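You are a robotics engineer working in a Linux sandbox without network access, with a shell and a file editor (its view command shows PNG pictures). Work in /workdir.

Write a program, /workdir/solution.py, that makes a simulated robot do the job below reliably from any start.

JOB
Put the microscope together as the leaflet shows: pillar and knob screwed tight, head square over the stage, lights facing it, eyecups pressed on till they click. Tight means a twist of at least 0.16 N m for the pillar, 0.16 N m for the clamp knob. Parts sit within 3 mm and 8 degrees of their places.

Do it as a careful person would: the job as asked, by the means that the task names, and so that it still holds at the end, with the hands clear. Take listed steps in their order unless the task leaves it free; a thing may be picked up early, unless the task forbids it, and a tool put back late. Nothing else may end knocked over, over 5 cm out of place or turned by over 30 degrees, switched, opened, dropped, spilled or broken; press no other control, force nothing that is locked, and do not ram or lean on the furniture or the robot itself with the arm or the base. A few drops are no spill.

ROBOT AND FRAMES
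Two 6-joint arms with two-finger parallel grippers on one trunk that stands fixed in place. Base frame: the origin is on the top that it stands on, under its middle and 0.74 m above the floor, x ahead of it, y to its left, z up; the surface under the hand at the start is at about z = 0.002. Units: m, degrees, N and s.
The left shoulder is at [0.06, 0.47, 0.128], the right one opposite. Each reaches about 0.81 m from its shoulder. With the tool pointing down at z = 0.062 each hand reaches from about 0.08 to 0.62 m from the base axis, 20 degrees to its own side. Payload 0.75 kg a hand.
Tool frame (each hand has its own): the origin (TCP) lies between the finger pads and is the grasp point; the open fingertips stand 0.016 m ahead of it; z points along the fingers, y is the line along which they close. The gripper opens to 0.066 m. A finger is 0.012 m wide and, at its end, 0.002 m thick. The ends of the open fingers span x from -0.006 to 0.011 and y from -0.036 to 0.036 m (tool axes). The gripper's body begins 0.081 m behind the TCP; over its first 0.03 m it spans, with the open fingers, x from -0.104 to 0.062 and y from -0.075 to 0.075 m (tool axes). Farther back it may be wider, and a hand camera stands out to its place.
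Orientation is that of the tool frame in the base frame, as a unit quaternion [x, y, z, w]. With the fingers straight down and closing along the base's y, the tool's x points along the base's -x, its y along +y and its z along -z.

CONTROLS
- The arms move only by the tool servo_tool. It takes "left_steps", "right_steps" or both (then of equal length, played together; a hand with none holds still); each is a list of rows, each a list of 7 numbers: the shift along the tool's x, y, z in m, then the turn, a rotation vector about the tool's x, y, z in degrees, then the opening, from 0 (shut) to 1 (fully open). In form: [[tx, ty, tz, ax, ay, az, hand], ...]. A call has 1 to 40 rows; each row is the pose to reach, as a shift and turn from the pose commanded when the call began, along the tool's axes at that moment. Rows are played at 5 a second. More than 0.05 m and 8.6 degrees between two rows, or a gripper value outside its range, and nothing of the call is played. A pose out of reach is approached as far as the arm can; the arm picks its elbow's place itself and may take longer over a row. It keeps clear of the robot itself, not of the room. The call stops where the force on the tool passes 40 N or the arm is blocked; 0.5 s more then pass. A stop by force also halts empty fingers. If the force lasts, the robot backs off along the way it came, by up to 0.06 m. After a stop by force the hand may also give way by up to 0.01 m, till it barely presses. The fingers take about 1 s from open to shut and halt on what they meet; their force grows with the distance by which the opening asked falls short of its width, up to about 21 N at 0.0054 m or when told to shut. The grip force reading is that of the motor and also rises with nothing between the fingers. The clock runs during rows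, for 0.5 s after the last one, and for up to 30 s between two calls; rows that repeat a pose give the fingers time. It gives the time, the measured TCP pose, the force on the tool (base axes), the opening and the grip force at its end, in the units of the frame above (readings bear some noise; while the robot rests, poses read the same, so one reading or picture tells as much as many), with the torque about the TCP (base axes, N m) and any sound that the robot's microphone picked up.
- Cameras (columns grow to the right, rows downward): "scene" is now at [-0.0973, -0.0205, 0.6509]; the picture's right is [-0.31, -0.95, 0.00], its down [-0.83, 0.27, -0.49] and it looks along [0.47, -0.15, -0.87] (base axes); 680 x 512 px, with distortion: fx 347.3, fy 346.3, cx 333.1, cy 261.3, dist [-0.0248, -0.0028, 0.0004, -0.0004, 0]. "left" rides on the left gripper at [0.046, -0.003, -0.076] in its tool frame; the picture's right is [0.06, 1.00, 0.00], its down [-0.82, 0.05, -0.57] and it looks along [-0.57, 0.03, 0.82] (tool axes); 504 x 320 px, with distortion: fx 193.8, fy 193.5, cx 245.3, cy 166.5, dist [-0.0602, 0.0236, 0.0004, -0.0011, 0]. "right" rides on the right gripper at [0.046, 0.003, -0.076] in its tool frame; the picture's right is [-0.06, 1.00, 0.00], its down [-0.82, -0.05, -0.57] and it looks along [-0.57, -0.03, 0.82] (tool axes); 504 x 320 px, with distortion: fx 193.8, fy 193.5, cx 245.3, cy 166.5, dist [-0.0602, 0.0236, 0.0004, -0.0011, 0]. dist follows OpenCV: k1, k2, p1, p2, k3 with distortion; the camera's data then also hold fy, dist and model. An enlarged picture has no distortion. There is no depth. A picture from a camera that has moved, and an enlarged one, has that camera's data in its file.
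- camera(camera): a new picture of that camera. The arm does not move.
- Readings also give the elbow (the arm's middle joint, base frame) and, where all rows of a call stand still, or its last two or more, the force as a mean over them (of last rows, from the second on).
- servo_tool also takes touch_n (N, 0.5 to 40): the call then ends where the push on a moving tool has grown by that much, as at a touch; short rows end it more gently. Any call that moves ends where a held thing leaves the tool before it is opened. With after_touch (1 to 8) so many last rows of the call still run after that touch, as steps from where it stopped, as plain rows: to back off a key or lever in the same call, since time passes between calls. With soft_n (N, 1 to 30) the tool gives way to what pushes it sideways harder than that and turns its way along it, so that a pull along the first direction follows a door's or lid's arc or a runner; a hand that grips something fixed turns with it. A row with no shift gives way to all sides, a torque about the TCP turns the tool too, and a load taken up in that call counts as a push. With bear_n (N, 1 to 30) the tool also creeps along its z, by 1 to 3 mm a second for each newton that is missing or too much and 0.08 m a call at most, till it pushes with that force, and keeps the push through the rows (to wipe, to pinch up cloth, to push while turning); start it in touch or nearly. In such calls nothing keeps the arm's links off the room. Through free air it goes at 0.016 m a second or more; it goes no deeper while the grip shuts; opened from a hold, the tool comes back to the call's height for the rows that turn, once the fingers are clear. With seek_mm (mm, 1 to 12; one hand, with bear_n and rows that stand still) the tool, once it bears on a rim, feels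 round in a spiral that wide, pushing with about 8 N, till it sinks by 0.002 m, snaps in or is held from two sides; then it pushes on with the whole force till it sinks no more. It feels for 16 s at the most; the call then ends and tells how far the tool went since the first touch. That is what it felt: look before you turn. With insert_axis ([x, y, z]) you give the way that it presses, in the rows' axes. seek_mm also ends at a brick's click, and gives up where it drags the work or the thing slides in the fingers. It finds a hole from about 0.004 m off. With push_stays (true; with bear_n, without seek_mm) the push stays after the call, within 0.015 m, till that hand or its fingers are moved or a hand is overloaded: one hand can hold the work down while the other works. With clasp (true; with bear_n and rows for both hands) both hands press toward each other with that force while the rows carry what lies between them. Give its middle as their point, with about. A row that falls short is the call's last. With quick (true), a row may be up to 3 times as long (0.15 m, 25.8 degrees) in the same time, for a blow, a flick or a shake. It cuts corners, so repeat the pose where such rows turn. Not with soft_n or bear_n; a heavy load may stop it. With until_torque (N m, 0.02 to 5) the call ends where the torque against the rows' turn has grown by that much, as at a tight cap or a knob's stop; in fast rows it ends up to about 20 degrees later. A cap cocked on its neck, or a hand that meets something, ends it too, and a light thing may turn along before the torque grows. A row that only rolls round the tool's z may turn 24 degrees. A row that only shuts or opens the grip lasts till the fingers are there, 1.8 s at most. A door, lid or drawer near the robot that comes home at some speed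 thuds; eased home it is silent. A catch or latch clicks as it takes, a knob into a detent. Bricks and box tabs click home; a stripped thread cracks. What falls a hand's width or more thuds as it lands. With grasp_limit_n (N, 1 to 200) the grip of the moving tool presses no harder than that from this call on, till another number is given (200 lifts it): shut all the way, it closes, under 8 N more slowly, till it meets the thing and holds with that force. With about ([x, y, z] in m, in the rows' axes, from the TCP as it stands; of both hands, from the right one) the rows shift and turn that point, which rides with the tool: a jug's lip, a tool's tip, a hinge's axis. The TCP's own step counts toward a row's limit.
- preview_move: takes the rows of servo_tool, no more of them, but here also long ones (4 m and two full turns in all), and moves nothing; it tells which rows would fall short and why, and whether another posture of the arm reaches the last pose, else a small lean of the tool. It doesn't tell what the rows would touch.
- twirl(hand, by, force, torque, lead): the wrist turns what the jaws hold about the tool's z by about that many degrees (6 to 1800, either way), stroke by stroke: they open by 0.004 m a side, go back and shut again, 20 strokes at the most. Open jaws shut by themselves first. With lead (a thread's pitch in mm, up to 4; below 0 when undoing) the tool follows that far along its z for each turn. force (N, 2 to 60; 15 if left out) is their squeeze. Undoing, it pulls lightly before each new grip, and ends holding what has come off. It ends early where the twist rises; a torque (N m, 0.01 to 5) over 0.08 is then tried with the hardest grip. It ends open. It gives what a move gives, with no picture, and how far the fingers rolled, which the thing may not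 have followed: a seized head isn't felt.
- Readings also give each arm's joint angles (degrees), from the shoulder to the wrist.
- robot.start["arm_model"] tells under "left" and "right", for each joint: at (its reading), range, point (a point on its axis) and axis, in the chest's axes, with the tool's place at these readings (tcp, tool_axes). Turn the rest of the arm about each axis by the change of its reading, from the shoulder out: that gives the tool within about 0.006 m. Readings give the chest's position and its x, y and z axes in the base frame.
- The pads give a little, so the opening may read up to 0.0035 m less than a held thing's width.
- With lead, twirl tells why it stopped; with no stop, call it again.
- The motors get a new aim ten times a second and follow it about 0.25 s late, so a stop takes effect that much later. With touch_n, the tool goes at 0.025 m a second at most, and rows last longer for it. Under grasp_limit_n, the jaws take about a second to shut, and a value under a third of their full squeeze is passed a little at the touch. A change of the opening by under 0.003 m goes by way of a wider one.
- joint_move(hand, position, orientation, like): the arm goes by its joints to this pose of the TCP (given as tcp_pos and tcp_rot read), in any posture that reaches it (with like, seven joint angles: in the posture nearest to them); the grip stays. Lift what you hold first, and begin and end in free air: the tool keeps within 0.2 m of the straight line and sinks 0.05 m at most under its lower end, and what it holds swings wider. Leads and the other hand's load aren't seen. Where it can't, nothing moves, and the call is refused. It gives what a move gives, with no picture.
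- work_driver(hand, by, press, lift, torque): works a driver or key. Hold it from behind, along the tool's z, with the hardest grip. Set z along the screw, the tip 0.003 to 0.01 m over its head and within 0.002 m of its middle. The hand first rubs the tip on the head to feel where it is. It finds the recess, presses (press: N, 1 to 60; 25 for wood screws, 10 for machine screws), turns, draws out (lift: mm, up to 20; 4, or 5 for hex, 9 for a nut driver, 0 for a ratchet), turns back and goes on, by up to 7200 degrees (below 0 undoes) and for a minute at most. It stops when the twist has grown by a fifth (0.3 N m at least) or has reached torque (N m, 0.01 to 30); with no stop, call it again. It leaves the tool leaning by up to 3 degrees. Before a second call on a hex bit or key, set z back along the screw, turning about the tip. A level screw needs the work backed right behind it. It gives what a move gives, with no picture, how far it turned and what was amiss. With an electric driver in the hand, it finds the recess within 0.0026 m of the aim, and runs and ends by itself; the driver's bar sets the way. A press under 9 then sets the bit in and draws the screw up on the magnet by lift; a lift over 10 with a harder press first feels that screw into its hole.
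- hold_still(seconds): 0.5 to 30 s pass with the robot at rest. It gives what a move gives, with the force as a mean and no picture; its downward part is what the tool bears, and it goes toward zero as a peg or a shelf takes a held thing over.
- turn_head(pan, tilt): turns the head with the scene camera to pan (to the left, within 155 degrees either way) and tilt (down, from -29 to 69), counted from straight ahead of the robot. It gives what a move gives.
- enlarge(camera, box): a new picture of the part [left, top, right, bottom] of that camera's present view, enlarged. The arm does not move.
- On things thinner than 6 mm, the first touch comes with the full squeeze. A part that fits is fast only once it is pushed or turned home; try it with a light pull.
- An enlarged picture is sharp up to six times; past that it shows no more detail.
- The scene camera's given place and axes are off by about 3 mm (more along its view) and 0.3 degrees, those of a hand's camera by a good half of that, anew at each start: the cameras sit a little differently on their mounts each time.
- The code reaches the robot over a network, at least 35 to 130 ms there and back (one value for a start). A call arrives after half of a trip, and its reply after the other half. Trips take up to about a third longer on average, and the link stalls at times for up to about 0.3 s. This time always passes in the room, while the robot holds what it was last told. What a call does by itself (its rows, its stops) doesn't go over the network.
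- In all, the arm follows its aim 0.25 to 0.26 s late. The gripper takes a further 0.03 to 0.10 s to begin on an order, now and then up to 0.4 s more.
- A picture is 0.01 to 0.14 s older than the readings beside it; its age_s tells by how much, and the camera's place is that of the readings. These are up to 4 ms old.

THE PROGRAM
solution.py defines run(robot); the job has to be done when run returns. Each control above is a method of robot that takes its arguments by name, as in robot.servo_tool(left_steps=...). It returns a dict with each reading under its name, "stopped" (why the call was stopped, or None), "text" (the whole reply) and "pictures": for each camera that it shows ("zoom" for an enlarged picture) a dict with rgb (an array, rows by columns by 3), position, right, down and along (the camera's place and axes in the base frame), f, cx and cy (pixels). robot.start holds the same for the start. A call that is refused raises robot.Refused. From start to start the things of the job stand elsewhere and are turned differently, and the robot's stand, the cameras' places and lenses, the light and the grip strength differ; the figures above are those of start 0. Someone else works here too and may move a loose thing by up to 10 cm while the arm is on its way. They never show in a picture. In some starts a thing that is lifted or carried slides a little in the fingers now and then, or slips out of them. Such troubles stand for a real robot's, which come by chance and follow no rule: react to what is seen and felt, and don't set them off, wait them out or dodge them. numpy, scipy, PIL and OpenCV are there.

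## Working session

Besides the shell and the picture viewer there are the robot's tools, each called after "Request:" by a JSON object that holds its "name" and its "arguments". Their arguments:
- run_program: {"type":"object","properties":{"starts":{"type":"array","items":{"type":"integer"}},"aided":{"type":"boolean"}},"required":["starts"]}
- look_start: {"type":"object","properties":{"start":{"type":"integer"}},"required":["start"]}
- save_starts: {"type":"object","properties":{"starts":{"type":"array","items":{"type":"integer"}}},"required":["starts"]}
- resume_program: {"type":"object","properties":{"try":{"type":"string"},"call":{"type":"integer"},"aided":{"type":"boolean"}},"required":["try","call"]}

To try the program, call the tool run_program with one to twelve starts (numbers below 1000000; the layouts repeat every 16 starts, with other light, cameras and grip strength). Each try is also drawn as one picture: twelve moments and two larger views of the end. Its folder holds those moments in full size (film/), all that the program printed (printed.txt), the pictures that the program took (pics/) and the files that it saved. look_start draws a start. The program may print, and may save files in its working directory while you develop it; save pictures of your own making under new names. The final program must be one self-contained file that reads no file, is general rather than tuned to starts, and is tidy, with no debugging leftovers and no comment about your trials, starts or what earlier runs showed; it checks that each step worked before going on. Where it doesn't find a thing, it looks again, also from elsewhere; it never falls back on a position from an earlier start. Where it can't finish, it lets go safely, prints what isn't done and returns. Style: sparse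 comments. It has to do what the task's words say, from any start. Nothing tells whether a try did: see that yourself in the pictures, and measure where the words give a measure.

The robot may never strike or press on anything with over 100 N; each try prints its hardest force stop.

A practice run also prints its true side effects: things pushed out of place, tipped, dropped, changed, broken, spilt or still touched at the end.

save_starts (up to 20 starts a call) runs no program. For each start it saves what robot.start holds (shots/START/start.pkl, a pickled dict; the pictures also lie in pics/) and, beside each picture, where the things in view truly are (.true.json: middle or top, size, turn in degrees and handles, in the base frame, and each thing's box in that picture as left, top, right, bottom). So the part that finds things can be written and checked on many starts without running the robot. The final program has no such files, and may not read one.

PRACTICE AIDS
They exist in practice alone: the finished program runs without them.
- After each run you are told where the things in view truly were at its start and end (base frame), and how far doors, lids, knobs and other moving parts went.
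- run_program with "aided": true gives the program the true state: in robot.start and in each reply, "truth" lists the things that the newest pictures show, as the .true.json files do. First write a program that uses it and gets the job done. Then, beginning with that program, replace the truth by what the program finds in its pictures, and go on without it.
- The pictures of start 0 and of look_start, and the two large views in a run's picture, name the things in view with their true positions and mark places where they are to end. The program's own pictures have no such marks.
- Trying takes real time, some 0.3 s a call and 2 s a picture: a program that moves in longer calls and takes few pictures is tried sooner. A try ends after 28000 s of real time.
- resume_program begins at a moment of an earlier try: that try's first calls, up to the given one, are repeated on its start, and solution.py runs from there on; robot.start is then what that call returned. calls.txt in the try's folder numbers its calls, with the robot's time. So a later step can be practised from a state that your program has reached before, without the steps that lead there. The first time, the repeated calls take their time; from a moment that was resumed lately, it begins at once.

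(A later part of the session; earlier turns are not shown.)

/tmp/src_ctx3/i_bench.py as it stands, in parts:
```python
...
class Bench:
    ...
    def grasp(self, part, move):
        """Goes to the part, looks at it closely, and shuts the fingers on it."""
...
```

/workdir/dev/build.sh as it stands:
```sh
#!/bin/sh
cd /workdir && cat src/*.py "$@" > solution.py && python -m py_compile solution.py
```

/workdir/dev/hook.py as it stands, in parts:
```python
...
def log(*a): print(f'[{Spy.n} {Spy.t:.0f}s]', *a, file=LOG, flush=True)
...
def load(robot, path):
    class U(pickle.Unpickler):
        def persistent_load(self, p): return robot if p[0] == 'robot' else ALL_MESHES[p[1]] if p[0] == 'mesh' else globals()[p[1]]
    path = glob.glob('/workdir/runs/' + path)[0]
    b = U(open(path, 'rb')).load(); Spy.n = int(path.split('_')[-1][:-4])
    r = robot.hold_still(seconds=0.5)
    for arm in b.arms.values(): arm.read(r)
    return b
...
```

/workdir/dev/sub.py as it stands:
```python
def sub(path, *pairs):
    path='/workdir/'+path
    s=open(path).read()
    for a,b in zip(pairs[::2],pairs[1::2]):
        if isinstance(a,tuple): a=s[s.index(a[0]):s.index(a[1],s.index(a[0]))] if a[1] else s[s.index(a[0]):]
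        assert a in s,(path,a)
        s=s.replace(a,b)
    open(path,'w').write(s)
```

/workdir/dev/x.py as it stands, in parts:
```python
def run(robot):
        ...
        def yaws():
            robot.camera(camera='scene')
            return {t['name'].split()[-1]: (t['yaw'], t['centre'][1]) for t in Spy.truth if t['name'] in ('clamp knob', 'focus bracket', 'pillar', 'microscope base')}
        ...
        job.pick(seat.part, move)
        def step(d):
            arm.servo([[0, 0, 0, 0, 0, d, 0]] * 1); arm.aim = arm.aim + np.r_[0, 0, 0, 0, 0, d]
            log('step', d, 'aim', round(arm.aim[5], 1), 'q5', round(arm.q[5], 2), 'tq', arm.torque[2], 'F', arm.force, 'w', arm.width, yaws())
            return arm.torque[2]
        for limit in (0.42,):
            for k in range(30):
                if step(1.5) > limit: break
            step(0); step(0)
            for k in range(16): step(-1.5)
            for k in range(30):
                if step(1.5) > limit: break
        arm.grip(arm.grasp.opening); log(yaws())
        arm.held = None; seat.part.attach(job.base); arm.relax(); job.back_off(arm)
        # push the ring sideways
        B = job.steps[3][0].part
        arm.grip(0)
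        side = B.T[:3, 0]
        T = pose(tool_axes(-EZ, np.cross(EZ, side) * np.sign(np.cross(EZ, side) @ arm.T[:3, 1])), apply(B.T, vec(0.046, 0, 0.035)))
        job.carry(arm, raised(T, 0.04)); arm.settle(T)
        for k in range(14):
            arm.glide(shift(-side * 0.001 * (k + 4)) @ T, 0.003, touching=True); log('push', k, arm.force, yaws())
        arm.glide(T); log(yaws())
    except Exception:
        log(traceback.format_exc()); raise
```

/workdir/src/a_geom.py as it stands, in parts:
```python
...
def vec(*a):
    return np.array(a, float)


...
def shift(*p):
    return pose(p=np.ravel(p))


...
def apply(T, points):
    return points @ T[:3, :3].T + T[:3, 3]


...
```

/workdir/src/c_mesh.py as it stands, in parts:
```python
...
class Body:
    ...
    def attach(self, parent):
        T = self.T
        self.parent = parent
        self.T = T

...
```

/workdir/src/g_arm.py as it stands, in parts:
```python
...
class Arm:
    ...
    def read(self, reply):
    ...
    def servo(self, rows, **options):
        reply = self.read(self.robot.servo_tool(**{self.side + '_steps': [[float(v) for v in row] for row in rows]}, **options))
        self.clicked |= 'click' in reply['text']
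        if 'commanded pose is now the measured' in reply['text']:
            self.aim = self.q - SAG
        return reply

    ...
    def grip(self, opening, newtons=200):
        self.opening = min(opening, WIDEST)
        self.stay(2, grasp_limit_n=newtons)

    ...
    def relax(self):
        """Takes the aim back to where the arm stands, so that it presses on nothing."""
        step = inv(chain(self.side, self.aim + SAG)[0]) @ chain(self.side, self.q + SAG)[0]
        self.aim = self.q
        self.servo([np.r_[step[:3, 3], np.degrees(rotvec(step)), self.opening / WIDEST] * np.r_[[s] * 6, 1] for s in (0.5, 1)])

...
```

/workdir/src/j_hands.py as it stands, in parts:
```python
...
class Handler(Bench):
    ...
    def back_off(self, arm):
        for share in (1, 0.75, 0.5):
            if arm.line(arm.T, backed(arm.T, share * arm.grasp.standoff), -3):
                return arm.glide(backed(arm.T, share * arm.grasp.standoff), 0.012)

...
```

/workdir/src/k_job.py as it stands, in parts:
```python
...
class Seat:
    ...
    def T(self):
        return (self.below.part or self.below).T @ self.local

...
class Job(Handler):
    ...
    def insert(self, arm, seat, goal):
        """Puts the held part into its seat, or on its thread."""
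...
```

```bash
cd /workdir; python - <<'EOF'
import sys; sys.path.insert(0,'dev')
from sub import sub
sub('dev/hook.py','for arm in b.arms.values(): arm.read(r)','for arm in b.arms.values(): old = arm.q; arm.read(r); arm.aim = arm.aim + arm.q - old')
EOF
dev/build.sh dev/hook.py dev/x.py
```

```text
(no output)
```

Request:
{"name": "resume_program", "arguments": {"try": "020_start2", "call": 473, "aided": true}}

```text
start 2: the program ran to its end; ended at 719 s after 165 calls; force stops 0; side effects: none; picture: runs/022_start2/film.png
truly, at the start (base frame, m): microscope base middle [0.252, -0.19, 0.019], turned -88.0 degrees; gooseneck light middle [0.39, 0.076, 0.009], turned 50.0 degrees; gooseneck light middle [0.49, 0.093, 0.009], turned -2.0 degrees; stage plate middle [0.253, 0.077, 0.006], turned -7.0 degrees; focus bracket middle [0.297, -0.47, 0.025], turned 73.0 degrees; microscope head middle [0.331, -0.36, 0.054], turned 20.0 degrees; eyepiece middle [0.415, -0.03, 0.022], turned 61.0 degrees; eyepiece middle [0.226, -0.361, 0.022], turned 126.0 degrees; pillar middle [0.347, 0.141, 0.076], turned 72.0 degrees; clamp knob middle [0.079, -0.234, 0.012], turned 140.0 degrees; eyecup middle [0.357, -0.074, 0.012], turned -84.0 degrees; eyecup middle [0.078, -0.164, 0.01], turned 20.0 degrees; leaflet middle [0.531, 0.42, 0.135], turned -90.0 degrees; leaflet middle [0.518, -0.287, 0.135], turned -89.0 degrees; back cover middle [0.352, 0.34, 0.008], turned -2.0 degrees; keypad middle [0.208, 0.54, 0.015], turned -87.0 degrees
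truly, at the end (base frame, m): microscope base middle [0.252, -0.191, 0.019], turned -89.0 degrees; gooseneck light middle [0.216, -0.146, 0.057], turned -91.0 degrees; gooseneck light middle [0.218, -0.237, 0.057], turned 93.0 degrees; stage plate middle [0.217, -0.192, 0.025], turned -24.0 degrees; focus bracket middle [0.259, -0.185, 0.141], turned -96.0 degrees; microscope head middle [0.331, -0.36, 0.054], turned 20.0 degrees; eyepiece middle [0.415, -0.03, 0.022], turned 61.0 degrees; eyepiece middle [0.226, -0.361, 0.022], turned 126.0 degrees; pillar middle [0.314, -0.19, 0.098], turned 117.0 degrees; clamp knob middle [0.314, -0.19, 0.176], turned -116.0 degrees; eyecup middle [0.357, -0.074, 0.012], turned -84.0 degrees; eyecup middle [0.078, -0.164, 0.01], turned 20.0 degrees; peg rack middle [0.235, -0.045, 0.013], turned -90.0 degrees; keypad middle [0.208, 0.54, 0.015], turned -87.0 degrees; leaflet middle [0.518, -0.287, 0.135], turned -89.0 degrees; earpiece middle [0.254, 0.311, 0.015], turned -90.0 degrees
```

```bash
cd /workdir; grep -v "glide" runs/022*/log.txt | cut -c1-250 | sed "s/'//g; s/ F \[[^]]*\] w [0-9.]*//; s/^\[[^]]*\]//" | head -120
```

```text
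     > hold_still {seconds: 0.5} F [-0.27, -1.32, -2.4] Tq [0.08, -0.01, 0.05] w 0.0491 | 
 [{name: focus bracket, centre: [0.259, -0.192, 0.141], size: [0.062, 0.143, 0.045], yaw: -89.0, tilt: 1, foot_top_z: [0.118, 0.165]}, {name: clamp knob, centre: [0.314, -0.19, 0.176], size: [0.034, 0.034, 0.023], yaw
   look r hand [-1.  -1.  -0.2] [ 0.2 -0.4 -0.3] | knob q=0.83 [-0.3 -0.2 -0.2] [-0.7 -0.1 -0.1]
   look r hand [-0.1 -0.3 -0.2] [ 0.1 -0.   0.1] | knob q=0.90 [ 0.1 -0.2  0.1] [-0.4 -0.1  0. ]
 pick knob width 32.4 of 33.2 
 step 1.5 aim 21.8 q5 20.54 tq 0.37 {base: (-89.0, -0.191), bracket: (-89.0, -0.192), pillar: (117.0, -0.19), knob: (-85.0, -0.19)}
 step 1.5 aim 23.3 q5 22.48 tq 0.1 {base: (-89.0, -0.191), bracket: (-89.0, -0.192), pillar: (117.0, -0.19), knob: (-87.0, -0.19)}
 step 1.5 aim 24.8 q5 23.88 tq 0.13 {base: (-89.0, -0.191), bracket: (-89.0, -0.192), pillar: (117.0, -0.19), knob: (-88.0, -0.19)}
 step 1.5 aim 26.3 q5 25.78 tq 0.08 {base: (-89.0, -0.191), bracket: (-89.0, -0.192), pillar: (117.0, -0.19), knob: (-90.0, -0.19)}
 step 1.5 aim 27.8 q5 27.1 tq 0.11 {base: (-89.0, -0.191), bracket: (-89.0, -0.192), pillar: (117.0, -0.19), knob: (-91.0, -0.19)}
 step 1.5 aim 29.3 q5 28.68 tq 0.11 {base: (-89.0, -0.191), bracket: (-89.0, -0.192), pillar: (117.0, -0.19), knob: (-93.0, -0.19)}
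 step 1.5 aim 30.8 q5 29.9 tq 0.1 {base: (-89.0, -0.191), bracket: (-89.0, -0.192), pillar: (117.0, -0.19), knob: (-94.0, -0.19)}
 step 1.5 aim 32.3 q5 31.52 tq 0.12 {base: (-89.0, -0.191), bracket: (-89.0, -0.192), pillar: (117.0, -0.19), knob: (-96.0, -0.19)}
 step 1.5 aim 33.8 q5 33.21 tq 0.11 {base: (-89.0, -0.191), bracket: (-89.0, -0.192), pillar: (117.0, -0.19), knob: (-98.0, -0.19)}
 step 1.5 aim 35.3 q5 34.96 tq 0.1 {base: (-89.0, -0.191), bracket: (-89.0, -0.192), pillar: (117.0, -0.19), knob: (-99.0, -0.19)}
 step 1.5 aim 36.8 q5 36.08 tq 0.14 {base: (-89.0, -0.191), bracket: (-89.0, -0.191), pillar: (117.0, -0.19), knob: (-100.0, -0.19)}
 step 1.5 aim 38.3 q5 37.72 tq 0.11 {base: (-89.0, -0.191), bracket: (-89.0, -0.191), pillar: (117.0, -0.19), knob: (-102.0, -0.19)}
 step 1.5 aim 39.8 q5 38.86 tq 0.1 {base: (-89.0, -0.191), bracket: (-89.0, -0.191), pillar: (117.0, -0.19), knob: (-103.0, -0.19)}
 step 1.5 aim 41.3 q5 40.62 tq 0.07 {base: (-89.0, -0.191), bracket: (-89.0, -0.191), pillar: (117.0, -0.19), knob: (-105.0, -0.19)}
 step 1.5 aim 42.8 q5 42.34 tq 0.09 {base: (-89.0, -0.191), bracket: (-89.0, -0.191), pillar: (117.0, -0.19), knob: (-107.0, -0.19)}
 step 1.5 aim 44.3 q5 43.66 tq 0.07 {base: (-89.0, -0.191), bracket: (-89.0, -0.191), pillar: (117.0, -0.19), knob: (-108.0, -0.19)}
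 step 1.5 aim 45.8 q5 45.02 tq 0.11 {base: (-89.0, -0.191), bracket: (-89.0, -0.191), pillar: (117.0, -0.19), knob: (-109.0, -0.19)}
 step 1.5 aim 47.3 q5 46.86 tq 0.12 {base: (-89.0, -0.191), bracket: (-89.0, -0.191), pillar: (117.0, -0.19), knob: (-111.0, -0.19)}
 step 1.5 aim 48.8 q5 48.0 tq 0.1 {base: (-89.0, -0.191), bracket: (-89.0, -0.191), pillar: (117.0, -0.19), knob: (-112.0, -0.19)}
 step 1.5 aim 50.3 q5 49.74 tq 0.11 {base: (-89.0, -0.191), bracket: (-89.0, -0.191), pillar: (117.0, -0.19), knob: (-114.0, -0.19)}
 step 1.5 aim 51.8 q5 51.14 tq 0.11 {base: (-89.0, -0.191), bracket: (-89.0, -0.191), pillar: (117.0, -0.19), knob: (-116.0, -0.19)}
 step 1.5 aim 53.3 q5 52.05 tq 0.38 {base: (-89.0, -0.191), bracket: (-89.0, -0.191), pillar: (117.0, -0.19), knob: (-116.0, -0.19)}
 step 1.5 aim 54.8 q5 53.05 tq 0.69 {base: (-89.0, -0.191), bracket: (-89.0, -0.191), pillar: (117.0, -0.19), knob: (-116.0, -0.19)}
 step 0 aim 54.8 q5 53.17 tq 0.63 {base: (-89.0, -0.191), bracket: (-89.0, -0.191), pillar: (117.0, -0.19), knob: (-116.0, -0.19)}
 step 0 aim 54.8 q5 53.18 tq 0.58 {base: (-89.0, -0.191), bracket: (-89.0, -0.191), pillar: (117.0, -0.19), knob: (-116.0, -0.19)}
 step -1.5 aim 53.3 q5 53.06 tq 0.05 {base: (-89.0, -0.191), bracket: (-89.0, -0.191), pillar: (117.0, -0.19), knob: (-116.0, -0.19)}
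 step -1.5 aim 51.8 q5 52.32 tq -0.38 {base: (-89.0, -0.191), bracket: (-88.0, -0.192), pillar: (118.0, -0.19), knob: (-116.0, -0.19)}
 step -1.5 aim 50.3 q5 51.22 tq -0.39 {base: (-89.0, -0.191), bracket: (-87.0, -0.193), pillar: (118.0, -0.19), knob: (-115.0, -0.19)}
 step -1.5 aim 48.8 q5 49.84 tq -0.41 {base: (-89.0, -0.191), bracket: (-86.0, -0.194), pillar: (120.0, -0.19), knob: (-113.0, -0.19)}
 step -1.5 aim 47.3 q5 48.1 tq -0.42 {base: (-89.0, -0.191), bracket: (-84.0, -0.196), pillar: (121.0, -0.19), knob: (-112.0, -0.19)}
 step -1.5 aim 45.8 q5 46.79 tq -0.35 {base: (-89.0, -0.191), bracket: (-83.0, -0.197), pillar: (123.0, -0.19), knob: (-110.0, -0.19)}
 step -1.5 aim 44.3 q5 44.93 tq -0.34 {base: (-89.0, -0.191), bracket: (-81.0, -0.199), pillar: (124.0, -0.19), knob: (-108.0, -0.19)}
 step -1.5 aim 42.8 q5 43.57 tq -0.32 {base: (-89.0, -0.191), bracket: (-80.0, -0.2), pillar: (126.0, -0.19), knob: (-107.0, -0.19)}
 step -1.5 aim 41.3 q5 42.15 tq -0.35 {base: (-89.0, -0.191), bracket: (-78.0, -0.202), pillar: (127.0, -0.19), knob: (-105.0, -0.19)}
 step -1.5 aim 39.8 q5 40.48 tq -0.3 {base: (-89.0, -0.191), bracket: (-77.0, -0.203), pillar: (129.0, -0.19), knob: (-104.0, -0.19)}
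 step -1.5 aim 38.3 q5 39.07 tq -0.29 {base: (-89.0, -0.191), bracket: (-75.0, -0.204), pillar: (130.0, -0.19), knob: (-102.0, -0.19)}
 step -1.5 aim 36.8 q5 37.42 tq -0.24 {base: (-89.0, -0.191), bracket: (-74.0, -0.206), pillar: (132.0, -0.19), knob: (-101.0, -0.19)}
 step -1.5 aim 35.3 q5 35.61 tq -0.24 {base: (-89.0, -0.191), bracket: (-72.0, -0.207), pillar: (134.0, -0.19), knob: (-99.0, -0.19)}
 step -1.5 aim 33.8 q5 34.04 tq -0.23 {base: (-89.0, -0.191), bracket: (-71.0, -0.209), pillar: (135.0, -0.19), knob: (-98.0, -0.19)}
 step -1.5 aim 32.3 q5 33.01 tq -0.25 {base: (-89.0, -0.191), bracket: (-69.0, -0.21), pillar: (136.0, -0.19), knob: (-96.0, -0.19)}
 step -1.5 aim 30.8 q5 31.25 tq -0.19 {base: (-89.0, -0.191), bracket: (-68.0, -0.211), pillar: (138.0, -0.19), knob: (-95.0, -0.19)}
 step 1.5 aim 32.3 q5 31.7 tq 0.24 {base: (-89.0, -0.191), bracket: (-68.0, -0.211), pillar: (138.0, -0.19), knob: (-95.0, -0.19)}
 step 1.5 aim 33.8 q5 32.73 tq 0.24 {base: (-89.0, -0.191), bracket: (-69.0, -0.21), pillar: (137.0, -0.19), knob: (-96.0, -0.19)}
 step 1.5 aim 35.3 q5 34.25 tq 0.22 {base: (-89.0, -0.191), bracket: (-71.0, -0.209), pillar: (135.0, -0.19), knob: (-98.0, -0.19)}
 step 1.5 aim 36.8 q5 35.57 tq 0.26 {base: (-89.0, -0.191), bracket: (-72.0, -0.207), pillar: (134.0, -0.19), knob: (-99.0, -0.19)}
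 step 1.5 aim 38.3 q5 37.03 tq 0.31 {base: (-89.0, -0.191), bracket: (-73.0, -0.206), pillar: (132.0, -0.19), knob: (-101.0, -0.19)}
 step 1.5 aim 39.8 q5 38.69 tq 0.29 {base: (-89.0, -0.191), bracket: (-75.0, -0.205), pillar: (131.0, -0.19), knob: (-102.0, -0.19)}
 step 1.5 aim 41.3 q5 40.16 tq 0.32 {base: (-89.0, -0.191), bracket: (-77.0, -0.203), pillar: (129.0, -0.19), knob: (-104.0, -0.19)}
 step 1.5 aim 42.8 q5 41.34 tq 0.32 {base: (-89.0, -0.191), bracket: (-78.0, -0.202), pillar: (128.0, -0.19), knob: (-105.0, -0.19)}
 step 1.5 aim 44.3 q5 43.15 tq 0.27 {base: (-89.0, -0.191), bracket: (-79.0, -0.201), pillar: (127.0, -0.19), knob: (-106.0, -0.19)}
 step 1.5 aim 45.8 q5 44.84 tq 0.34 {base: (-89.0, -0.191), bracket: (-81.0, -0.199), pillar: (125.0, -0.19), knob: (-108.0, -0.19)}
 step 1.5 aim 47.3 q5 45.86 tq 0.37 {base: (-89.0, -0.191), bracket: (-82.0, -0.198), pillar: (123.0, -0.19), knob: (-109.0, -0.19)}
 step 1.5 aim 48.8 q5 47.6 tq 0.28 {base: (-89.0, -0.191), bracket: (-84.0, -0.196), pillar: (122.0, -0.19), knob: (-111.0, -0.19)}
 step 1.5 aim 50.3 q5 49.14 tq 0.36 {base: (-89.0, -0.191), bracket: (-85.0, -0.195), pillar: (121.0, -0.19), knob: (-112.0, -0.19)}
 step 1.5 aim 51.8 q5 50.58 tq 0.35 {base: (-89.0, -0.191), bracket: (-87.0, -0.194), pillar: (119.0, -0.19), knob: (-114.0, -0.19)}
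 step 1.5 aim 53.3 q5 52.32 tq 0.38 {base: (-89.0, -0.191), bracket: (-88.0, -0.192), pillar: (118.0, -0.19), knob: (-115.0, -0.19)}
 step 1.5 aim 54.8 q5 53.28 tq 0.57 {base: (-89.0, -0.191), bracket: (-89.0, -0.191), pillar: (117.0, -0.19), knob: (-116.0, -0.19)}
 {base: (-89.0, -0.191), bracket: (-89.0, -0.191), pillar: (117.0, -0.19), knob: (-116.0, -0.19)}
 push 0 [-1.2 -3.8 -0.9] {base: (-89.0, -0.191), bracket: (-89.0, -0.191), pillar: (117.0, -0.19), knob: (-116.0, -0.19)}
 push 1 [-2.  -3.4 -2.2] {base: (-89.0, -0.191), bracket: (-89.0, -0.191), pillar: (117.0, -0.19), knob: (-116.0, -0.19)}
 push 2 [-0.3 -2.7 -0.4] {base: (-89.0, -0.191), bracket: (-90.0, -0.191), pillar: (117.0, -0.19), knob: (-116.0, -0.19)}
 push 3 [-0.1 -2.1  0.5] {base: (-89.0, -0.191), bracket: (-90.0, -0.19), pillar: (117.0, -0.19), knob: (-116.0, -0.19)}
 push 4 [-2.  -2.9 -2.2] {base: (-89.0, -0.191), bracket: (-90.0, -0.19), pillar: (117.0, -0.19), knob: (-116.0, -0.19)}
 push 5 [-0.9 -3.  -1.4] {base: (-89.0, -0.191), bracket: (-91.0, -0.19), pillar: (117.0, -0.19), knob: (-116.0, -0.19)}
 push 6 [-2.  -4.2 -0.9] {base: (-89.0, -0.191), bracket: (-92.0, -0.189), pillar: (117.0, -0.19), knob: (-116.0, -0.19)}
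 push 7 [ 2.1 -0.5  4.3] {base: (-89.0, -0.191), bracket: (-92.0, -0.188), pillar: (117.0, -0.19), knob: (-116.0, -0.19)}
 push 8 [-0.8 -2.6  0.3] {base: (-89.0, -0.191), bracket: (-92.0, -0.188), pillar: (117.0, -0.19), knob: (-116.0, -0.19)}
 push 9 [-2.8 -4.6 -1.2] {base: (-89.0, -0.191), bracket: (-93.0, -0.187), pillar: (117.0, -0.19), knob: (-116.0, -0.19)}
 push 10 [-2.9 -4.6 -1.2] {base: (-89.0, -0.191), bracket: (-94.0, -0.187), pillar: (117.0, -0.19), knob: (-116.0, -0.19)}
 push 11 [-2.5 -4.4 -1.9] {base: (-89.0, -0.191), bracket: (-95.0, -0.186), pillar: (117.0, -0.19), knob: (-116.0, -0.19)}
 push 12 [ 0.5 -0.5  2.6] {base: (-89.0, -0.191), bracket: (-95.0, -0.186), pillar: (117.0, -0.19), knob: (-116.0, -0.19)}
 push 13 [-0.3 -3.1  1.6] {base: (-89.0, -0.191), bracket: (-96.0, -0.185), pillar: (117.0, -0.19), knob: (-116.0, -0.19)}
 {base: (-89.0, -0.191), bracket: (-96.0, -0.185), pillar: (117.0, -0.19), knob: (-116.0, -0.19)}
```

```bash
cd /workdir; python - <<'EOF'
import sys; sys.path.insert(0,'dev')
from sub import sub
sub('dev/x.py', ("        def step(d):", "        arm.grip(arm.grasp.opening); log"), '''        def step(d, see=False):
            arm.servo([[0, 0, 0, 0, 0, d, 0]] * 1); arm.aim = arm.aim + np.r_[0, 0, 0, 0, 0, d]
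            log('step', d, 'aim', round(arm.aim[5], 1), 'q5', round(arm.q[5], 2), 'tq', arm.torque[2], 'z', round(arm.T[2, 3] * 1000, 1), arm.force, yaws() if see else '')
            return arm.torque[2]
        step(0, True)
        for k in range(5): step(-0.7, k == 4)
        for k in range(4): step(-3, k == 3)
        for k in range(3): step(-20, k == 2)
        for k in range(2): step(20)
        for k in range(60):
            if step(3, k % 8 == 0) > 0.3: break
        for k in range(40):
            if step(0.5, k % 3 == 0) > 0.85: break
        step(0, True)
''', "apply(B.T, vec(0.046, 0, 0.035))", "apply(B.T, vec(-0.040, 0, 0.035))", "shift(-side * 0.001 * (k + 4))", "shift(side * 0.001 * (k + 1))", "for k in range(14)", "for k in range(10)")
EOF
dev/build.sh dev/hook.py dev/x.py
```

```text
(no output)
```

Request:
{"name": "resume_program", "arguments": {"try": "020_start2", "call": 473, "aided": true}}

```text
start 2: the program crashed; ended at 706 s after 109 calls; force stops 1, the hardest at 45 N; side effects: ms bracket is still touched; picture: runs/023_start2/film.png
truly, at the start (base frame, m): microscope base middle [0.252, -0.19, 0.019], turned -88.0 degrees; gooseneck light middle [0.39, 0.076, 0.009], turned 50.0 degrees; gooseneck light middle [0.49, 0.093, 0.009], turned -2.0 degrees; stage plate middle [0.253, 0.077, 0.006], turned -7.0 degrees; focus bracket middle [0.297, -0.47, 0.025], turned 73.0 degrees; microscope head middle [0.331, -0.36, 0.054], turned 20.0 degrees; eyepiece middle [0.415, -0.03, 0.022], turned 61.0 degrees; eyepiece middle [0.226, -0.361, 0.022], turned 126.0 degrees; pillar middle [0.347, 0.141, 0.076], turned 72.0 degrees; clamp knob middle [0.079, -0.234, 0.012], turned 140.0 degrees; eyecup middle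 [0.357, -0.074, 0.012], turned -84.0 degrees; eyecup middle [0.078, -0.164, 0.01], turned 20.0 degrees; leaflet middle [0.531, 0.42, 0.135], turned -90.0 degrees; leaflet middle [0.518, -0.287, 0.135], turned -89.0 degrees; back cover middle [0.352, 0.34, 0.008], turned -2.0 degrees; keypad middle [0.208, 0.54, 0.015], turned -87.0 degrees
truly, at the end (base frame, m): microscope base middle [0.252, -0.191, 0.019], turned -89.0 degrees; gooseneck light middle [0.216, -0.146, 0.057], turned -91.0 degrees; gooseneck light middle [0.218, -0.237, 0.057], turned 93.0 degrees; stage plate middle [0.217, -0.192, 0.025], turned -24.0 degrees; focus bracket middle [0.258, -0.19, 0.141], turned -90.0 degrees; microscope head middle [0.331, -0.36, 0.054], turned 20.0 degrees; eyepiece middle [0.415, -0.03, 0.022], turned 61.0 degrees; eyepiece middle [0.226, -0.361, 0.022], turned 126.0 degrees; pillar middle [0.314, -0.19, 0.098], turned 117.0 degrees; clamp knob middle [0.314, -0.19, 0.176], turned -96.0 degrees; eyecup middle [0.357, -0.074, 0.012], turned -84.0 degrees; eyecup middle [0.078, -0.164, 0.01], turned 20.0 degrees; peg rack middle [0.235, -0.045, 0.013], turned -90.0 degrees; keypad middle [0.208, 0.54, 0.015], turned -87.0 degrees; earpiece middle [0.254, 0.311, 0.015], turned -90.0 degrees; microphone middle [0.208, 0.315, 0.014], turned -90.0 degrees
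Traceback (most recent call last):
  File "solution.py", line 2171, in run
    job.carry(arm, raised(T, 0.04)); arm.settle(T)
                                     ~~~~~~~~~~^^^
  File "solution.py", line 980, in settle
    self.glide(T)
    ~~~~~~~~~~^^^
  File "solution.py", line 2109, in glide
    d0 = gap(self.T, T); _glide(self, T, *a, **k); log('      glide', pr(d0), '->', pr(gap(self.T, T)), 'F', self.force)
                         ~~~~~~^^^^^^^^^^^^^^^^^^
  File "solution.py", line 971, in glide
    self.follow(self.paced([self.q] + stations[1:], stride), touching)
    ~~~~~~~~~~~^^^^^^^^^^^^^^^^^^^^^^^^^^^^^^^^^^^^^^^^^^^^^^^^^^^^^^^
  File "solution.py", line 940, in follow
    raise Trouble(f'the {self.side} arm was stopped: {reply["stopped"]}')
<run_path>.Trouble: the right arm was stopped: stopped in row 2 (right hand): the force on the tool passed its limit at 45 N (the readings are from after the stop); the commanded pose is now the measured one
```

```bash
cd /workdir; grep -v "glide" runs/023*/log.txt | cut -c1-250 | sed "s/'//g; s/^\[[^]]*\]//" | tail -n +5 | head -120
```

```text
 pick knob width 32.5 of 33.2 
 step 0 aim 20.9 q5 20.75 tq 0.01 z 185.9 [1.7 0.5 4.6] {base: (-89.0, -0.191), bracket: (-89.0, -0.192), pillar: (117.0, -0.19), knob: (-84.0, -0.19)}
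 step -0.7 aim 20.2 q5 20.64 tq -0.1 z 185.9 [2.  2.2 4.6] 
 step -0.7 aim 19.5 q5 20.12 tq -0.39 z 185.9 [-0.3 -0.3  3.1] 
 step -0.7 aim 18.8 q5 19.6 tq -0.43 z 185.9 [-1.6 -0.9  3.1] 
 step -0.7 aim 18.1 q5 19.08 tq -0.36 z 185.9 [-1.3 -0.4  3. ] 
 step -0.7 aim 17.4 q5 18.03 tq -0.41 z 185.9 [-1.7 -0.7  2.6] {base: (-89.0, -0.191), bracket: (-86.0, -0.194), pillar: (119.0, -0.19), knob: (-82.0, -0.19)}
 step -3 aim 14.4 q5 15.42 tq -0.36 z 185.9 [1.9 1.2 5.6] 
 step -3 aim 11.4 q5 11.97 tq -0.33 z 185.9 [1.8 1.3 5.6] 
 step -3 aim 8.4 q5 9.29 tq -0.3 z 185.9 [0.7 1.9 4.3] 
 step -3 aim 5.4 q5 6.29 tq -0.3 z 185.9 [0.4 1.5 3. ] {base: (-89.0, -0.191), bracket: (-75.0, -0.205), pillar: (131.0, -0.19), knob: (-70.0, -0.19)}
 step -20 aim -14.6 q5 -13.91 tq -0.13 z 186.0 [0.1 0.  6.2] 
 step -20 aim -34.6 q5 -33.71 tq -0.05 z 186.0 [-0.1  2.2  5.4] 
 step -20 aim -54.6 q5 -53.85 tq -0.07 z 186.2 [-1.   0.4  3.9] {base: (-89.0, -0.191), bracket: (-14.0, -0.244), pillar: (-169.0, -0.19), knob: (-10.0, -0.19)}
 step 20 aim -34.6 q5 -35.35 tq 0.07 z 186.2 [ 0.9 -0.2  1.5] 
 step 20 aim -14.6 q5 -15.36 tq 0.09 z 186.2 [1.3 0.1 1.6] 
 step 3 aim -11.6 q5 -12.38 tq 0.07 z 186.0 [3.1 2.  4.1] {base: (-89.0, -0.191), bracket: (-56.0, -0.221), pillar: (149.0, -0.19), knob: (-52.0, -0.19)}
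 step 3 aim -8.6 q5 -9.55 tq 0.11 z 185.9 [2.6 1.7 5.7] 
 step 3 aim -5.6 q5 -6.37 tq 0.16 z 185.9 [2.9 0.9 3.7] 
 step 3 aim -2.6 q5 -3.43 tq 0.16 z 186.0 [3.2 1.  4.6] 
 step 3 aim 0.4 q5 -0.41 tq 0.18 z 185.9 [ 1.5 -1.1  0.9] 
 step 3 aim 3.4 q5 2.45 tq 0.23 z 185.9 [3.  2.1 4.3] 
 step 3 aim 6.4 q5 5.48 tq 0.28 z 186.0 [ 0.5 -1.6  0.4] 
 step 3 aim 9.4 q5 8.45 tq 0.29 z 185.9 [ 1.3 -0.6  0.8] 
 step 3 aim 12.4 q5 11.33 tq 0.34 z 185.9 [ 1.  -1.6 -0.2] {base: (-89.0, -0.191), bracket: (-80.0, -0.2), pillar: (126.0, -0.19), knob: (-75.0, -0.19)}
 step 0.5 aim 12.9 q5 11.68 tq 0.36 z 185.9 [ 1.7 -1.2  2.6] {base: (-89.0, -0.191), bracket: (-80.0, -0.2), pillar: (126.0, -0.19), knob: (-76.0, -0.19)}
 step 0.5 aim 13.4 q5 12.39 tq 0.37 z 185.9 [3.6 1.  4.1] 
 step 0.5 aim 13.9 q5 12.99 tq 0.34 z 185.9 [ 1.  -1.   2.2] 
 step 0.5 aim 14.4 q5 13.14 tq 0.36 z 185.9 [ 0.7 -1.2  2.5] {base: (-89.0, -0.191), bracket: (-81.0, -0.199), pillar: (124.0, -0.19), knob: (-77.0, -0.19)}
 step 0.5 aim 14.9 q5 13.66 tq 0.36 z 185.9 [ 1.1 -1.1  2.3] 
 step 0.5 aim 15.4 q5 14.26 tq 0.41 z 185.9 [ 0.5 -1.3  2.7] 
 step 0.5 aim 15.9 q5 14.89 tq 0.41 z 185.9 [ 1.7 -1.2  4. ] {base: (-89.0, -0.191), bracket: (-83.0, -0.197), pillar: (122.0, -0.19), knob: (-79.0, -0.19)}
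 step 0.5 aim 16.4 q5 15.0 tq 0.38 z 185.9 [ 1.2 -0.3  2.5] 
 step 0.5 aim 16.9 q5 15.6 tq 0.38 z 185.9 [ 1.1 -1.   2.6] 
 step 0.5 aim 17.4 q5 16.18 tq 0.42 z 185.8 [ 1.3 -1.5  2.9] {base: (-89.0, -0.191), bracket: (-84.0, -0.196), pillar: (121.0, -0.19), knob: (-80.0, -0.19)}
 step 0.5 aim 17.9 q5 16.78 tq 0.39 z 185.8 [ 0.4 -1.5  2.5] 
 step 0.5 aim 18.4 q5 17.38 tq 0.42 z 185.8 [3.5 0.3 3.5] 
 step 0.5 aim 18.9 q5 17.89 tq 0.4 z 185.8 [ 1.2 -0.8  3. ] {base: (-89.0, -0.191), bracket: (-86.0, -0.194), pillar: (119.0, -0.19), knob: (-82.0, -0.19)}
 step 0.5 aim 19.4 q5 17.9 tq 0.34 z 185.8 [ 1.3 -0.7  2.3] 
 step 0.5 aim 19.9 q5 18.63 tq 0.37 z 185.8 [ 2.2 -0.4  4.5] 
 step 0.5 aim 20.4 q5 19.1 tq 0.4 z 185.8 [ 2.1 -0.3  5.2] {base: (-89.0, -0.191), bracket: (-87.0, -0.193), pillar: (118.0, -0.19), knob: (-83.0, -0.19)}
 step 0.5 aim 20.9 q5 19.68 tq 0.41 z 185.8 [ 1.3 -0.8  4.7] 
 step 0.5 aim 21.4 q5 20.25 tq 0.37 z 185.8 [ 1.1 -1.5  3. ] 
 step 0.5 aim 21.9 q5 20.88 tq 0.4 z 185.8 [ 1.2 -1.6  2.2] {base: (-89.0, -0.191), bracket: (-89.0, -0.192), pillar: (117.0, -0.19), knob: (-85.0, -0.19)}
 step 0.5 aim 22.4 q5 20.99 tq 0.38 z 185.8 [ 0.4 -0.7  2.5] 
 step 0.5 aim 22.9 q5 21.71 tq 0.38 z 185.8 [ 1.8 -0.9  4. ] 
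 step 0.5 aim 23.4 q5 22.28 tq 0.4 z 185.8 [ 1.7 -0.4  1.7] {base: (-89.0, -0.191), bracket: (-89.0, -0.192), pillar: (117.0, -0.19), knob: (-86.0, -0.19)}
 step 0.5 aim 23.9 q5 23.37 tq 0.09 z 185.8 [ 0.8 -1.8  2.4] 
 step 0.5 aim 24.4 q5 23.38 tq 0.09 z 185.8 [ 0.7 -0.6  2.5] 
 step 0.5 aim 24.9 q5 24.34 tq 0.12 z 185.8 [ 1.6 -0.1  3.1] {base: (-89.0, -0.191), bracket: (-89.0, -0.192), pillar: (117.0, -0.19), knob: (-88.0, -0.19)}
 step 0.5 aim 25.4 q5 24.45 tq 0.14 z 185.8 [-0.7 -0.8  1.4] 
 step 0.5 aim 25.9 q5 25.4 tq 0.1 z 185.8 [ 0.9 -0.5  3.4] 
 step 0.5 aim 26.4 q5 25.62 tq 0.11 z 185.8 [ 1.2 -1.7  1.8] {base: (-89.0, -0.191), bracket: (-89.0, -0.192), pillar: (117.0, -0.19), knob: (-89.0, -0.19)}
 step 0.5 aim 26.9 q5 26.43 tq 0.1 z 185.8 [-0.5 -1.6  1.8] 
 step 0.5 aim 27.4 q5 26.54 tq 0.11 z 185.8 [ 0.7 -0.4  2.5] 
 step 0.5 aim 27.9 q5 27.46 tq 0.12 z 185.8 [ 1.6 -0.9  2.3] {base: (-89.0, -0.191), bracket: (-89.0, -0.192), pillar: (117.0, -0.19), knob: (-91.0, -0.19)}
 step 0.5 aim 28.4 q5 27.79 tq 0.11 z 185.8 [ 0.3 -0.3  2.8] 
 step 0.5 aim 28.9 q5 28.41 tq 0.14 z 185.8 [ 1.9 -0.1  1.2] 
 step 0.5 aim 29.4 q5 28.98 tq 0.1 z 185.8 [-0.4 -1.6  1.5] {base: (-89.0, -0.191), bracket: (-89.0, -0.192), pillar: (117.0, -0.19), knob: (-93.0, -0.19)}
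 step 0.5 aim 29.9 q5 29.21 tq 0.11 z 185.8 [ 0.1 -2.3  1.1] 
 step 0.5 aim 30.4 q5 29.98 tq 0.12 z 185.8 [1.2 0.  3. ] 
 step 0.5 aim 30.9 q5 29.99 tq 0.11 z 185.8 [1.1 0.1 3.1] {base: (-89.0, -0.191), bracket: (-89.0, -0.192), pillar: (117.0, -0.19), knob: (-94.0, -0.19)}
 step 0.5 aim 31.4 q5 30.88 tq 0.09 z 185.8 [2.3 1.2 5.8] 
 step 0.5 aim 31.9 q5 31.28 tq 0.1 z 185.8 [2.  1.4 4.8] 
 step 0.5 aim 32.4 q5 31.5 tq 0.11 z 185.8 [3.6 0.4 5.1] {base: (-89.0, -0.191), bracket: (-89.0, -0.191), pillar: (117.0, -0.19), knob: (-95.0, -0.19)}
 step 0 aim 32.4 q5 31.78 tq 0.21 z 185.7 [4.9 0.9 7.2] {base: (-89.0, -0.191), bracket: (-89.0, -0.191), pillar: (117.0, -0.19), knob: (-96.0, -0.19)}
 {base: (-89.0, -0.191), bracket: (-89.0, -0.192), pillar: (117.0, -0.19), knob: (-96.0, -0.19)}
     > servo_tool {} F [0.1, -0.9, 3.2] Tq [0.0, -0.01, 0.0] w 0.0 | stops so far: 1, the hardest at 45 N / stopped in row 2 (right hand): the force on the tool passed its limit at 45 N (the readings are from after the stop); the commanded 
 Traceback (most recent call last):
  File "solution.py", line 2171, in run
    job.carry(arm, raised(T, 0.04)); arm.settle(T)
                                     ~~~~~~~~~~^^^
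  File "solution.py", line 980, in settle
    self.follow(self.paced([self.q] + stations[1:], stride), touching)
    ~~~~~~~~~~~^^^^^^^^^^^^^^^^^^^^^^^^^^^^^^^^^^^^^^^^^^^^^^^^^^^^^^^
  File "solution.py", line 940, in follow
    raise Trouble(fthe {self.side} arm was stopped: {reply["stopped"]})
<run_path>.Trouble: the right arm was stopped: stopped in row 2 (right hand): the force on the tool passed its limit at 45 N (the readings are from after the stop); the commanded pose is now the measured one
```

```bash
cd /workdir; python - <<'EOF'
import sys; sys.path.insert(0,'dev')
from sub import sub
sub('dev/x.py', ("        step(0, True)", "    except"), '''        step(0, True)
        for k in range(6): step(0.5, k == 5)
        for k in range(4): step(3, k == 3)
        for k in range(20): step(-3, k % 4 == 3)
        for k in range(60):
            if step(2, k % 5 == 0) > 0.5: break
        step(0, True)
        arm.grip(arm.grasp.opening); log(yaws())
        arm.held = None; seat.part.attach(job.base); arm.relax(); job.back_off(arm)
''')
EOF
dev/build.sh dev/hook.py dev/x.py
```

```text
(no output)
```

Request:
{"name": "resume_program", "arguments": {"try": "020_start2", "call": 473, "aided": true}}

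```text
start 2: the program ran to its end; ended at 695 s after 97 calls; force stops 0; side effects: none; picture: runs/024_start2/film.png
truly, at the start (base frame, m): microscope base middle [0.252, -0.19, 0.019], turned -88.0 degrees; gooseneck light middle [0.39, 0.076, 0.009], turned 50.0 degrees; gooseneck light middle [0.49, 0.093, 0.009], turned -2.0 degrees; stage plate middle [0.253, 0.077, 0.006], turned -7.0 degrees; focus bracket middle [0.297, -0.47, 0.025], turned 73.0 degrees; microscope head middle [0.331, -0.36, 0.054], turned 20.0 degrees; eyepiece middle [0.415, -0.03, 0.022], turned 61.0 degrees; eyepiece middle [0.226, -0.361, 0.022], turned 126.0 degrees; pillar middle [0.347, 0.141, 0.076], turned 72.0 degrees; clamp knob middle [0.079, -0.234, 0.012], turned 140.0 degrees; eyecup middle [0.357, -0.074, 0.012], turned -84.0 degrees; eyecup middle [0.078, -0.164, 0.01], turned 20.0 degrees; leaflet middle [0.531, 0.42, 0.135], turned -90.0 degrees; leaflet middle [0.518, -0.287, 0.135], turned -89.0 degrees; back cover middle [0.352, 0.34, 0.008], turned -2.0 degrees; keypad middle [0.208, 0.54, 0.015], turned -87.0 degrees
truly, at the end (base frame, m): microscope base middle [0.252, -0.191, 0.019], turned -89.0 degrees; gooseneck light middle [0.216, -0.146, 0.057], turned -91.0 degrees; gooseneck light middle [0.218, -0.237, 0.057], turned 93.0 degrees; stage plate middle [0.217, -0.192, 0.025], turned -24.0 degrees; focus bracket middle [0.259, -0.192, 0.141], turned -89.0 degrees; microscope head middle [0.331, -0.36, 0.054], turned 20.0 degrees; eyepiece middle [0.415, -0.03, 0.022], turned 61.0 degrees; eyepiece middle [0.226, -0.361, 0.022], turned 126.0 degrees; pillar middle [0.314, -0.19, 0.098], turned 117.0 degrees; clamp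 knob middle [0.314, -0.19, 0.176], turned -98.0 degrees; eyecup middle [0.357, -0.074, 0.012], turned -84.0 degrees; eyecup middle [0.078, -0.164, 0.01], turned 20.0 degrees; leaflet middle [0.518, -0.287, 0.135], turned -89.0 degrees; peg rack middle [0.235, -0.045, 0.013], turned -90.0 degrees; keypad middle [0.208, 0.54, 0.015], turned -87.0 degrees; earpiece middle [0.254, 0.311, 0.015], turned -90.0 degrees
```

```bash
cd /workdir; grep -v "glide" runs/024*/log.txt | cut -c1-250 | sed "s/'//g; s/^\[[^]]*\]//; s/ z [0-9.]* \[[^]]*\]//; s/, -0.[0-9]*)/)/g; s/base: (-89.0), //" | tail -n +5 | head -120
```

```text
 pick knob width 32.4 of 33.2 cpu 3
 step 0 aim 20.3 q5 20.53 tq -0.09 {bracket: (-89.0), pillar: (117.0), knob: (-84.0)}
 step 0.5 aim 20.8 q5 20.53 tq 0.07 
 step 0.5 aim 21.3 q5 20.65 tq 0.12 
 step 0.5 aim 21.8 q5 20.65 tq 0.33 
 step 0.5 aim 22.3 q5 21.64 tq 0.12 
 step 0.5 aim 22.8 q5 22.13 tq 0.1 
 step 0.5 aim 23.3 q5 22.64 tq 0.13 {bracket: (-89.0), pillar: (117.0), knob: (-86.0)}
 step 3 aim 26.3 q5 25.94 tq 0.12 
 step 3 aim 29.3 q5 28.78 tq 0.11 
 step 3 aim 32.3 q5 31.64 tq 0.13 
 step 3 aim 35.3 q5 34.69 tq 0.1 {bracket: (-89.0), pillar: (117.0), knob: (-98.0)}
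 step -3 aim 32.3 q5 33.12 tq -0.4 
 step -3 aim 29.3 q5 30.47 tq -0.39 
 step -3 aim 26.3 q5 27.56 tq -0.38 
 step -3 aim 23.3 q5 24.46 tq -0.35 {bracket: (-79.0), pillar: (126.0), knob: (-88.0)}
 step -3 aim 20.3 q5 21.32 tq -0.25 
 step -3 aim 17.3 q5 18.06 tq -0.26 
 step -3 aim 14.3 q5 14.99 tq -0.21 
 step -3 aim 11.3 q5 11.75 tq -0.16 {bracket: (-66.0), pillar: (139.0), knob: (-76.0)}
 step -3 aim 8.3 q5 8.55 tq -0.13 
 step -3 aim 5.3 q5 5.74 tq -0.11 
 step -3 aim 2.3 q5 2.85 tq -0.08 
 step -3 aim -0.7 q5 -0.21 tq -0.12 {bracket: (-54.0), pillar: (151.0), knob: (-64.0)}
 step -3 aim -3.7 q5 -3.34 tq -0.09 
 step -3 aim -6.7 q5 -6.42 tq -0.08 
 step -3 aim -9.7 q5 -9.33 tq -0.09 
 step -3 aim -12.7 q5 -12.2 tq -0.13 {bracket: (-42.0), pillar: (163.0), knob: (-52.0)}
 step -3 aim -15.7 q5 -15.44 tq -0.07 
 step -3 aim -18.7 q5 -18.3 tq -0.07 
 step -3 aim -21.7 q5 -21.14 tq -0.12 
 step -3 aim -24.7 q5 -24.28 tq -0.11 {bracket: (-30.0), pillar: (175.0), knob: (-40.0)}
 step 2 aim -22.7 q5 -23.32 tq 0.1 {bracket: (-31.0), pillar: (174.0), knob: (-41.0)}
 step 2 aim -20.7 q5 -21.55 tq 0.1 
 step 2 aim -18.7 q5 -19.27 tq 0.1 
 step 2 aim -16.7 q5 -17.41 tq 0.1 
 step 2 aim -14.7 q5 -15.69 tq 0.06 
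 step 2 aim -12.7 q5 -13.65 tq 0.07 {bracket: (-41.0), pillar: (165.0), knob: (-50.0)}
 step 2 aim -10.7 q5 -11.63 tq 0.1 
 step 2 aim -8.7 q5 -9.51 tq 0.11 
 step 2 aim -6.7 q5 -7.64 tq 0.13 
 step 2 aim -4.7 q5 -5.57 tq 0.11 
 step 2 aim -2.7 q5 -3.59 tq 0.12 {bracket: (-51.0), pillar: (155.0), knob: (-60.0)}
 step 2 aim -0.7 q5 -1.64 tq 0.09 
 step 2 aim 1.3 q5 0.65 tq 0.09 
 step 2 aim 3.3 q5 2.86 tq 0.09 
 step 2 aim 5.3 q5 4.55 tq 0.1 
 step 2 aim 7.3 q5 6.72 tq 0.1 {bracket: (-61.0), pillar: (144.0), knob: (-71.0)}
 step 2 aim 9.3 q5 8.57 tq 0.12 
 step 2 aim 11.3 q5 10.36 tq 0.15 
 step 2 aim 13.3 q5 12.1 tq 0.14 
 step 2 aim 15.3 q5 14.43 tq 0.21 
 step 2 aim 17.3 q5 16.65 tq 0.25 {bracket: (-71.0), pillar: (134.0), knob: (-81.0)}
 step 2 aim 19.3 q5 18.16 tq 0.26 
 step 2 aim 21.3 q5 20.16 tq 0.31 
 step 2 aim 23.3 q5 21.89 tq 0.3 
 step 2 aim 25.3 q5 24.2 tq 0.34 
 step 2 aim 27.3 q5 26.25 tq 0.33 {bracket: (-81.0), pillar: (125.0), knob: (-90.0)}
 step 2 aim 29.3 q5 27.99 tq 0.36 
 step 2 aim 31.3 q5 30.51 tq 0.36 
 step 2 aim 33.3 q5 32.14 tq 0.43 
 step 2 aim 35.3 q5 33.85 tq 0.34 
 step 2 aim 37.3 q5 35.69 tq 0.61 {bracket: (-89.0), pillar: (117.0), knob: (-98.0)}
 step 0 aim 37.3 q5 35.8 tq 0.56 {bracket: (-89.0), pillar: (117.0), knob: (-98.0)}
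 {bracket: (-89.0), pillar: (117.0), knob: (-98.0)}
```

```bash
cd /workdir
ls runs/020_start2/pics | sed -n '60,75p'; cat runs/020_start2/pics/$(ls runs/020_start2/pics | grep json | sed -n 40p); grep "^\[1[2-5][0-9] " runs/020_start2/log.txt | cut -c1-170 | grep -v truth
```

```text
053_scene.png
062_right.json
062_right.png
063_zoom.json
063_zoom.png
064_zoom.json
064_zoom.png
065_scene.json
065_scene.png
066_zoom.json
066_zoom.png
070_right.json
070_right.png
071_zoom.json
071_zoom.png
072_scene.json
{"position": [0.2156, 0.181, 0.3136], "right": [0.851, 0.525, -0.011], "down": [0.4366, -0.6958, 0.5703], "along": [0.2918, -0.4901, -0.8213], "f": 422.6, "cx": 261.2, "cy": 171.8, "age_s": 0.033}[120 156s] pick light width 14.4 of 15.6 
[121 157s]       glide [ 0.  0. 30.] [0. 0. 0.] -> [1.5 1.8 3.6] [ 0.4 -0.3 -0.2] F [ 1.5  1.2 -1.8]
[125 161s]   look r hand [ 0.2 -1.1  0.6] [ 0.3  0.6 -0.1] | light q=0.81 [-1.7 -0.2  0.1] [ 0.1 -0.8  0.3] | base q=0.85 [-0.2 -0.4  0. ] [-0.   0.  -0.2]
[126 164s]       glide [ -0.3   0.4 -11.1] [-1.7 -0.3 -0.3] -> [-0.1 -0.6 -0.3] [ 0.  -0.2  0.1] F [-2.4 -6.3 -0.3]
[129 164s]   look r hand [ 0.3 -1.6 -0. ] [-0.2  0.2 -0.1] | light q=0.81 [ 0.1 -0.1 -0.1] [0.  0.1 0.1] | base q=0.83 [-0.4 -0.   0. ] [-0.   0.   0.1]
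[129 164s]   before lower: in hand [-14.3  -0.3  25.9] [45.3  0.4]
[131 166s]       glide [-0.9  0.9 -3.3] [ 0.3 -0.3  0.2] -> [0.2 0.3 0.2] [0.5 0.  0.4] F [0.2 0.8 1.3]
[132 168s]       glide [ 0.2  0.3 -8.8] [0.5 0.  0.4] -> [ 0.9 -0.9 -3.1] [-0.3  0.2 -0.2] F [0.9 0.4 6.9]
[133 169s]     > servo_tool {'bear_n': 5} F [0.83, 1.9, 6.56] Tq [-0.01, 0.05, 0.02] w 0.0144 | 
[133 169s] lower 7.8 
[135 172s]       glide [ 0.   0.  13.8] [0. 0. 0.] -> [ 0.2 -0.1  2.5] [ 0.3 -0.5 -0.1] F [ 0.8  0.6 -2.8]
[139 172s]   look r hand [ 0.6 -1.2  0.7] [-0.  -0.1  0.1] | light q=0.81 [-0.1  0.1  0.2] [-0.  -0.1 -0.1] | base q=0.84 [0.3 0.2 0. ] [-0.   0.  -0.1]
[140 175s]       glide [  0.4   1.  -10.6] [ 0.2 -0.2 -0.7] -> [-1.   1.2 -2.2] [-0.1  0.   0. ] F [-1.3 -0.3  2.2]
[143 175s]   look r hand [ 0.5 -1.5  0.1] [-0.   0.1  0. ] | light q=0.80 [-0.   0.  -0.1] [-0.1 -0.1  0. ] | base q=0.80 [-0.1 -0.2  0. ] [ 0.   0.  -0.1]
[143 175s]   before lower: in hand [-14.4  -0.2  26. ] [45.5  0.3]
[145 177s]       glide [-1.4  2.5 -5.3] [-0.2 -0.1 -0.1] -> [-0.5 -0.6 -1.2] [-0.3 -0.2 -0. ] F [-1.3 -5.7 -0.5]
[146 178s]       glide [-0.5 -0.6 -2.2] [-0.3 -0.2 -0. ] -> [ 0.6 -0.6  1.7] [0.1 0.  0.1] F [0.3 0.6 1.9]
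[147 179s]       glide [ 0.6 -0.6  1.7] [0.1 0.  0.1] -> [1.3 0.9 1.5] [ 0.4 -0.1  0.1] F [ 2.6  7.1 -2.3]
[148 180s]       glide [1.3 0.9 1.5] [ 0.4 -0.1  0.1] -> [ 0.3 -0.7 -0.2] [-0.   0.1  0. ] F [-1.  -0.8 -1.9]
[149 181s]       glide [ 0.3 -0.7 -8.2] [-0.   0.1  0. ] -> [ 0.6 -1.3 -0.7] [-0.3 -0.  -0.1] F [-0.3  0.7  1.5]
[150 183s]     > servo_tool {'bear_n': 5} F [0.26, 2.43, 5.14] Tq [-0.01, 0.1, 0.05] w 0.0144 | 
[151 184s]     > servo_tool {'bear_n': 5} F [0.55, 3.77, 7.71] Tq [0.06, 0.04, 0.04] w 0.0144 | 
[151 184s] lower -0.6 
[154 188s]       glide [-0.2 32.6 32.1] [0. 0. 0.] -> [-1.9  0.5 -1. ] [0.5 0.1 0.5] F [-3.5 -6.8  0.5]
[157 188s]   look r hand [ 1.  -1.1  0.9] [0.1 0.1 0. ] | light q=0.89 [1.4 0.5 0.1] [-0.2 -0.1  0.3] | base q=0.90 [0.2 0.1 0. ] [0.  0.  0.1]
[158 188s] fasten ('light', array([ 0. , -0.2, -0.6]), array([0.4, 0.3])) 
[158 188s] ==== STEP light
```

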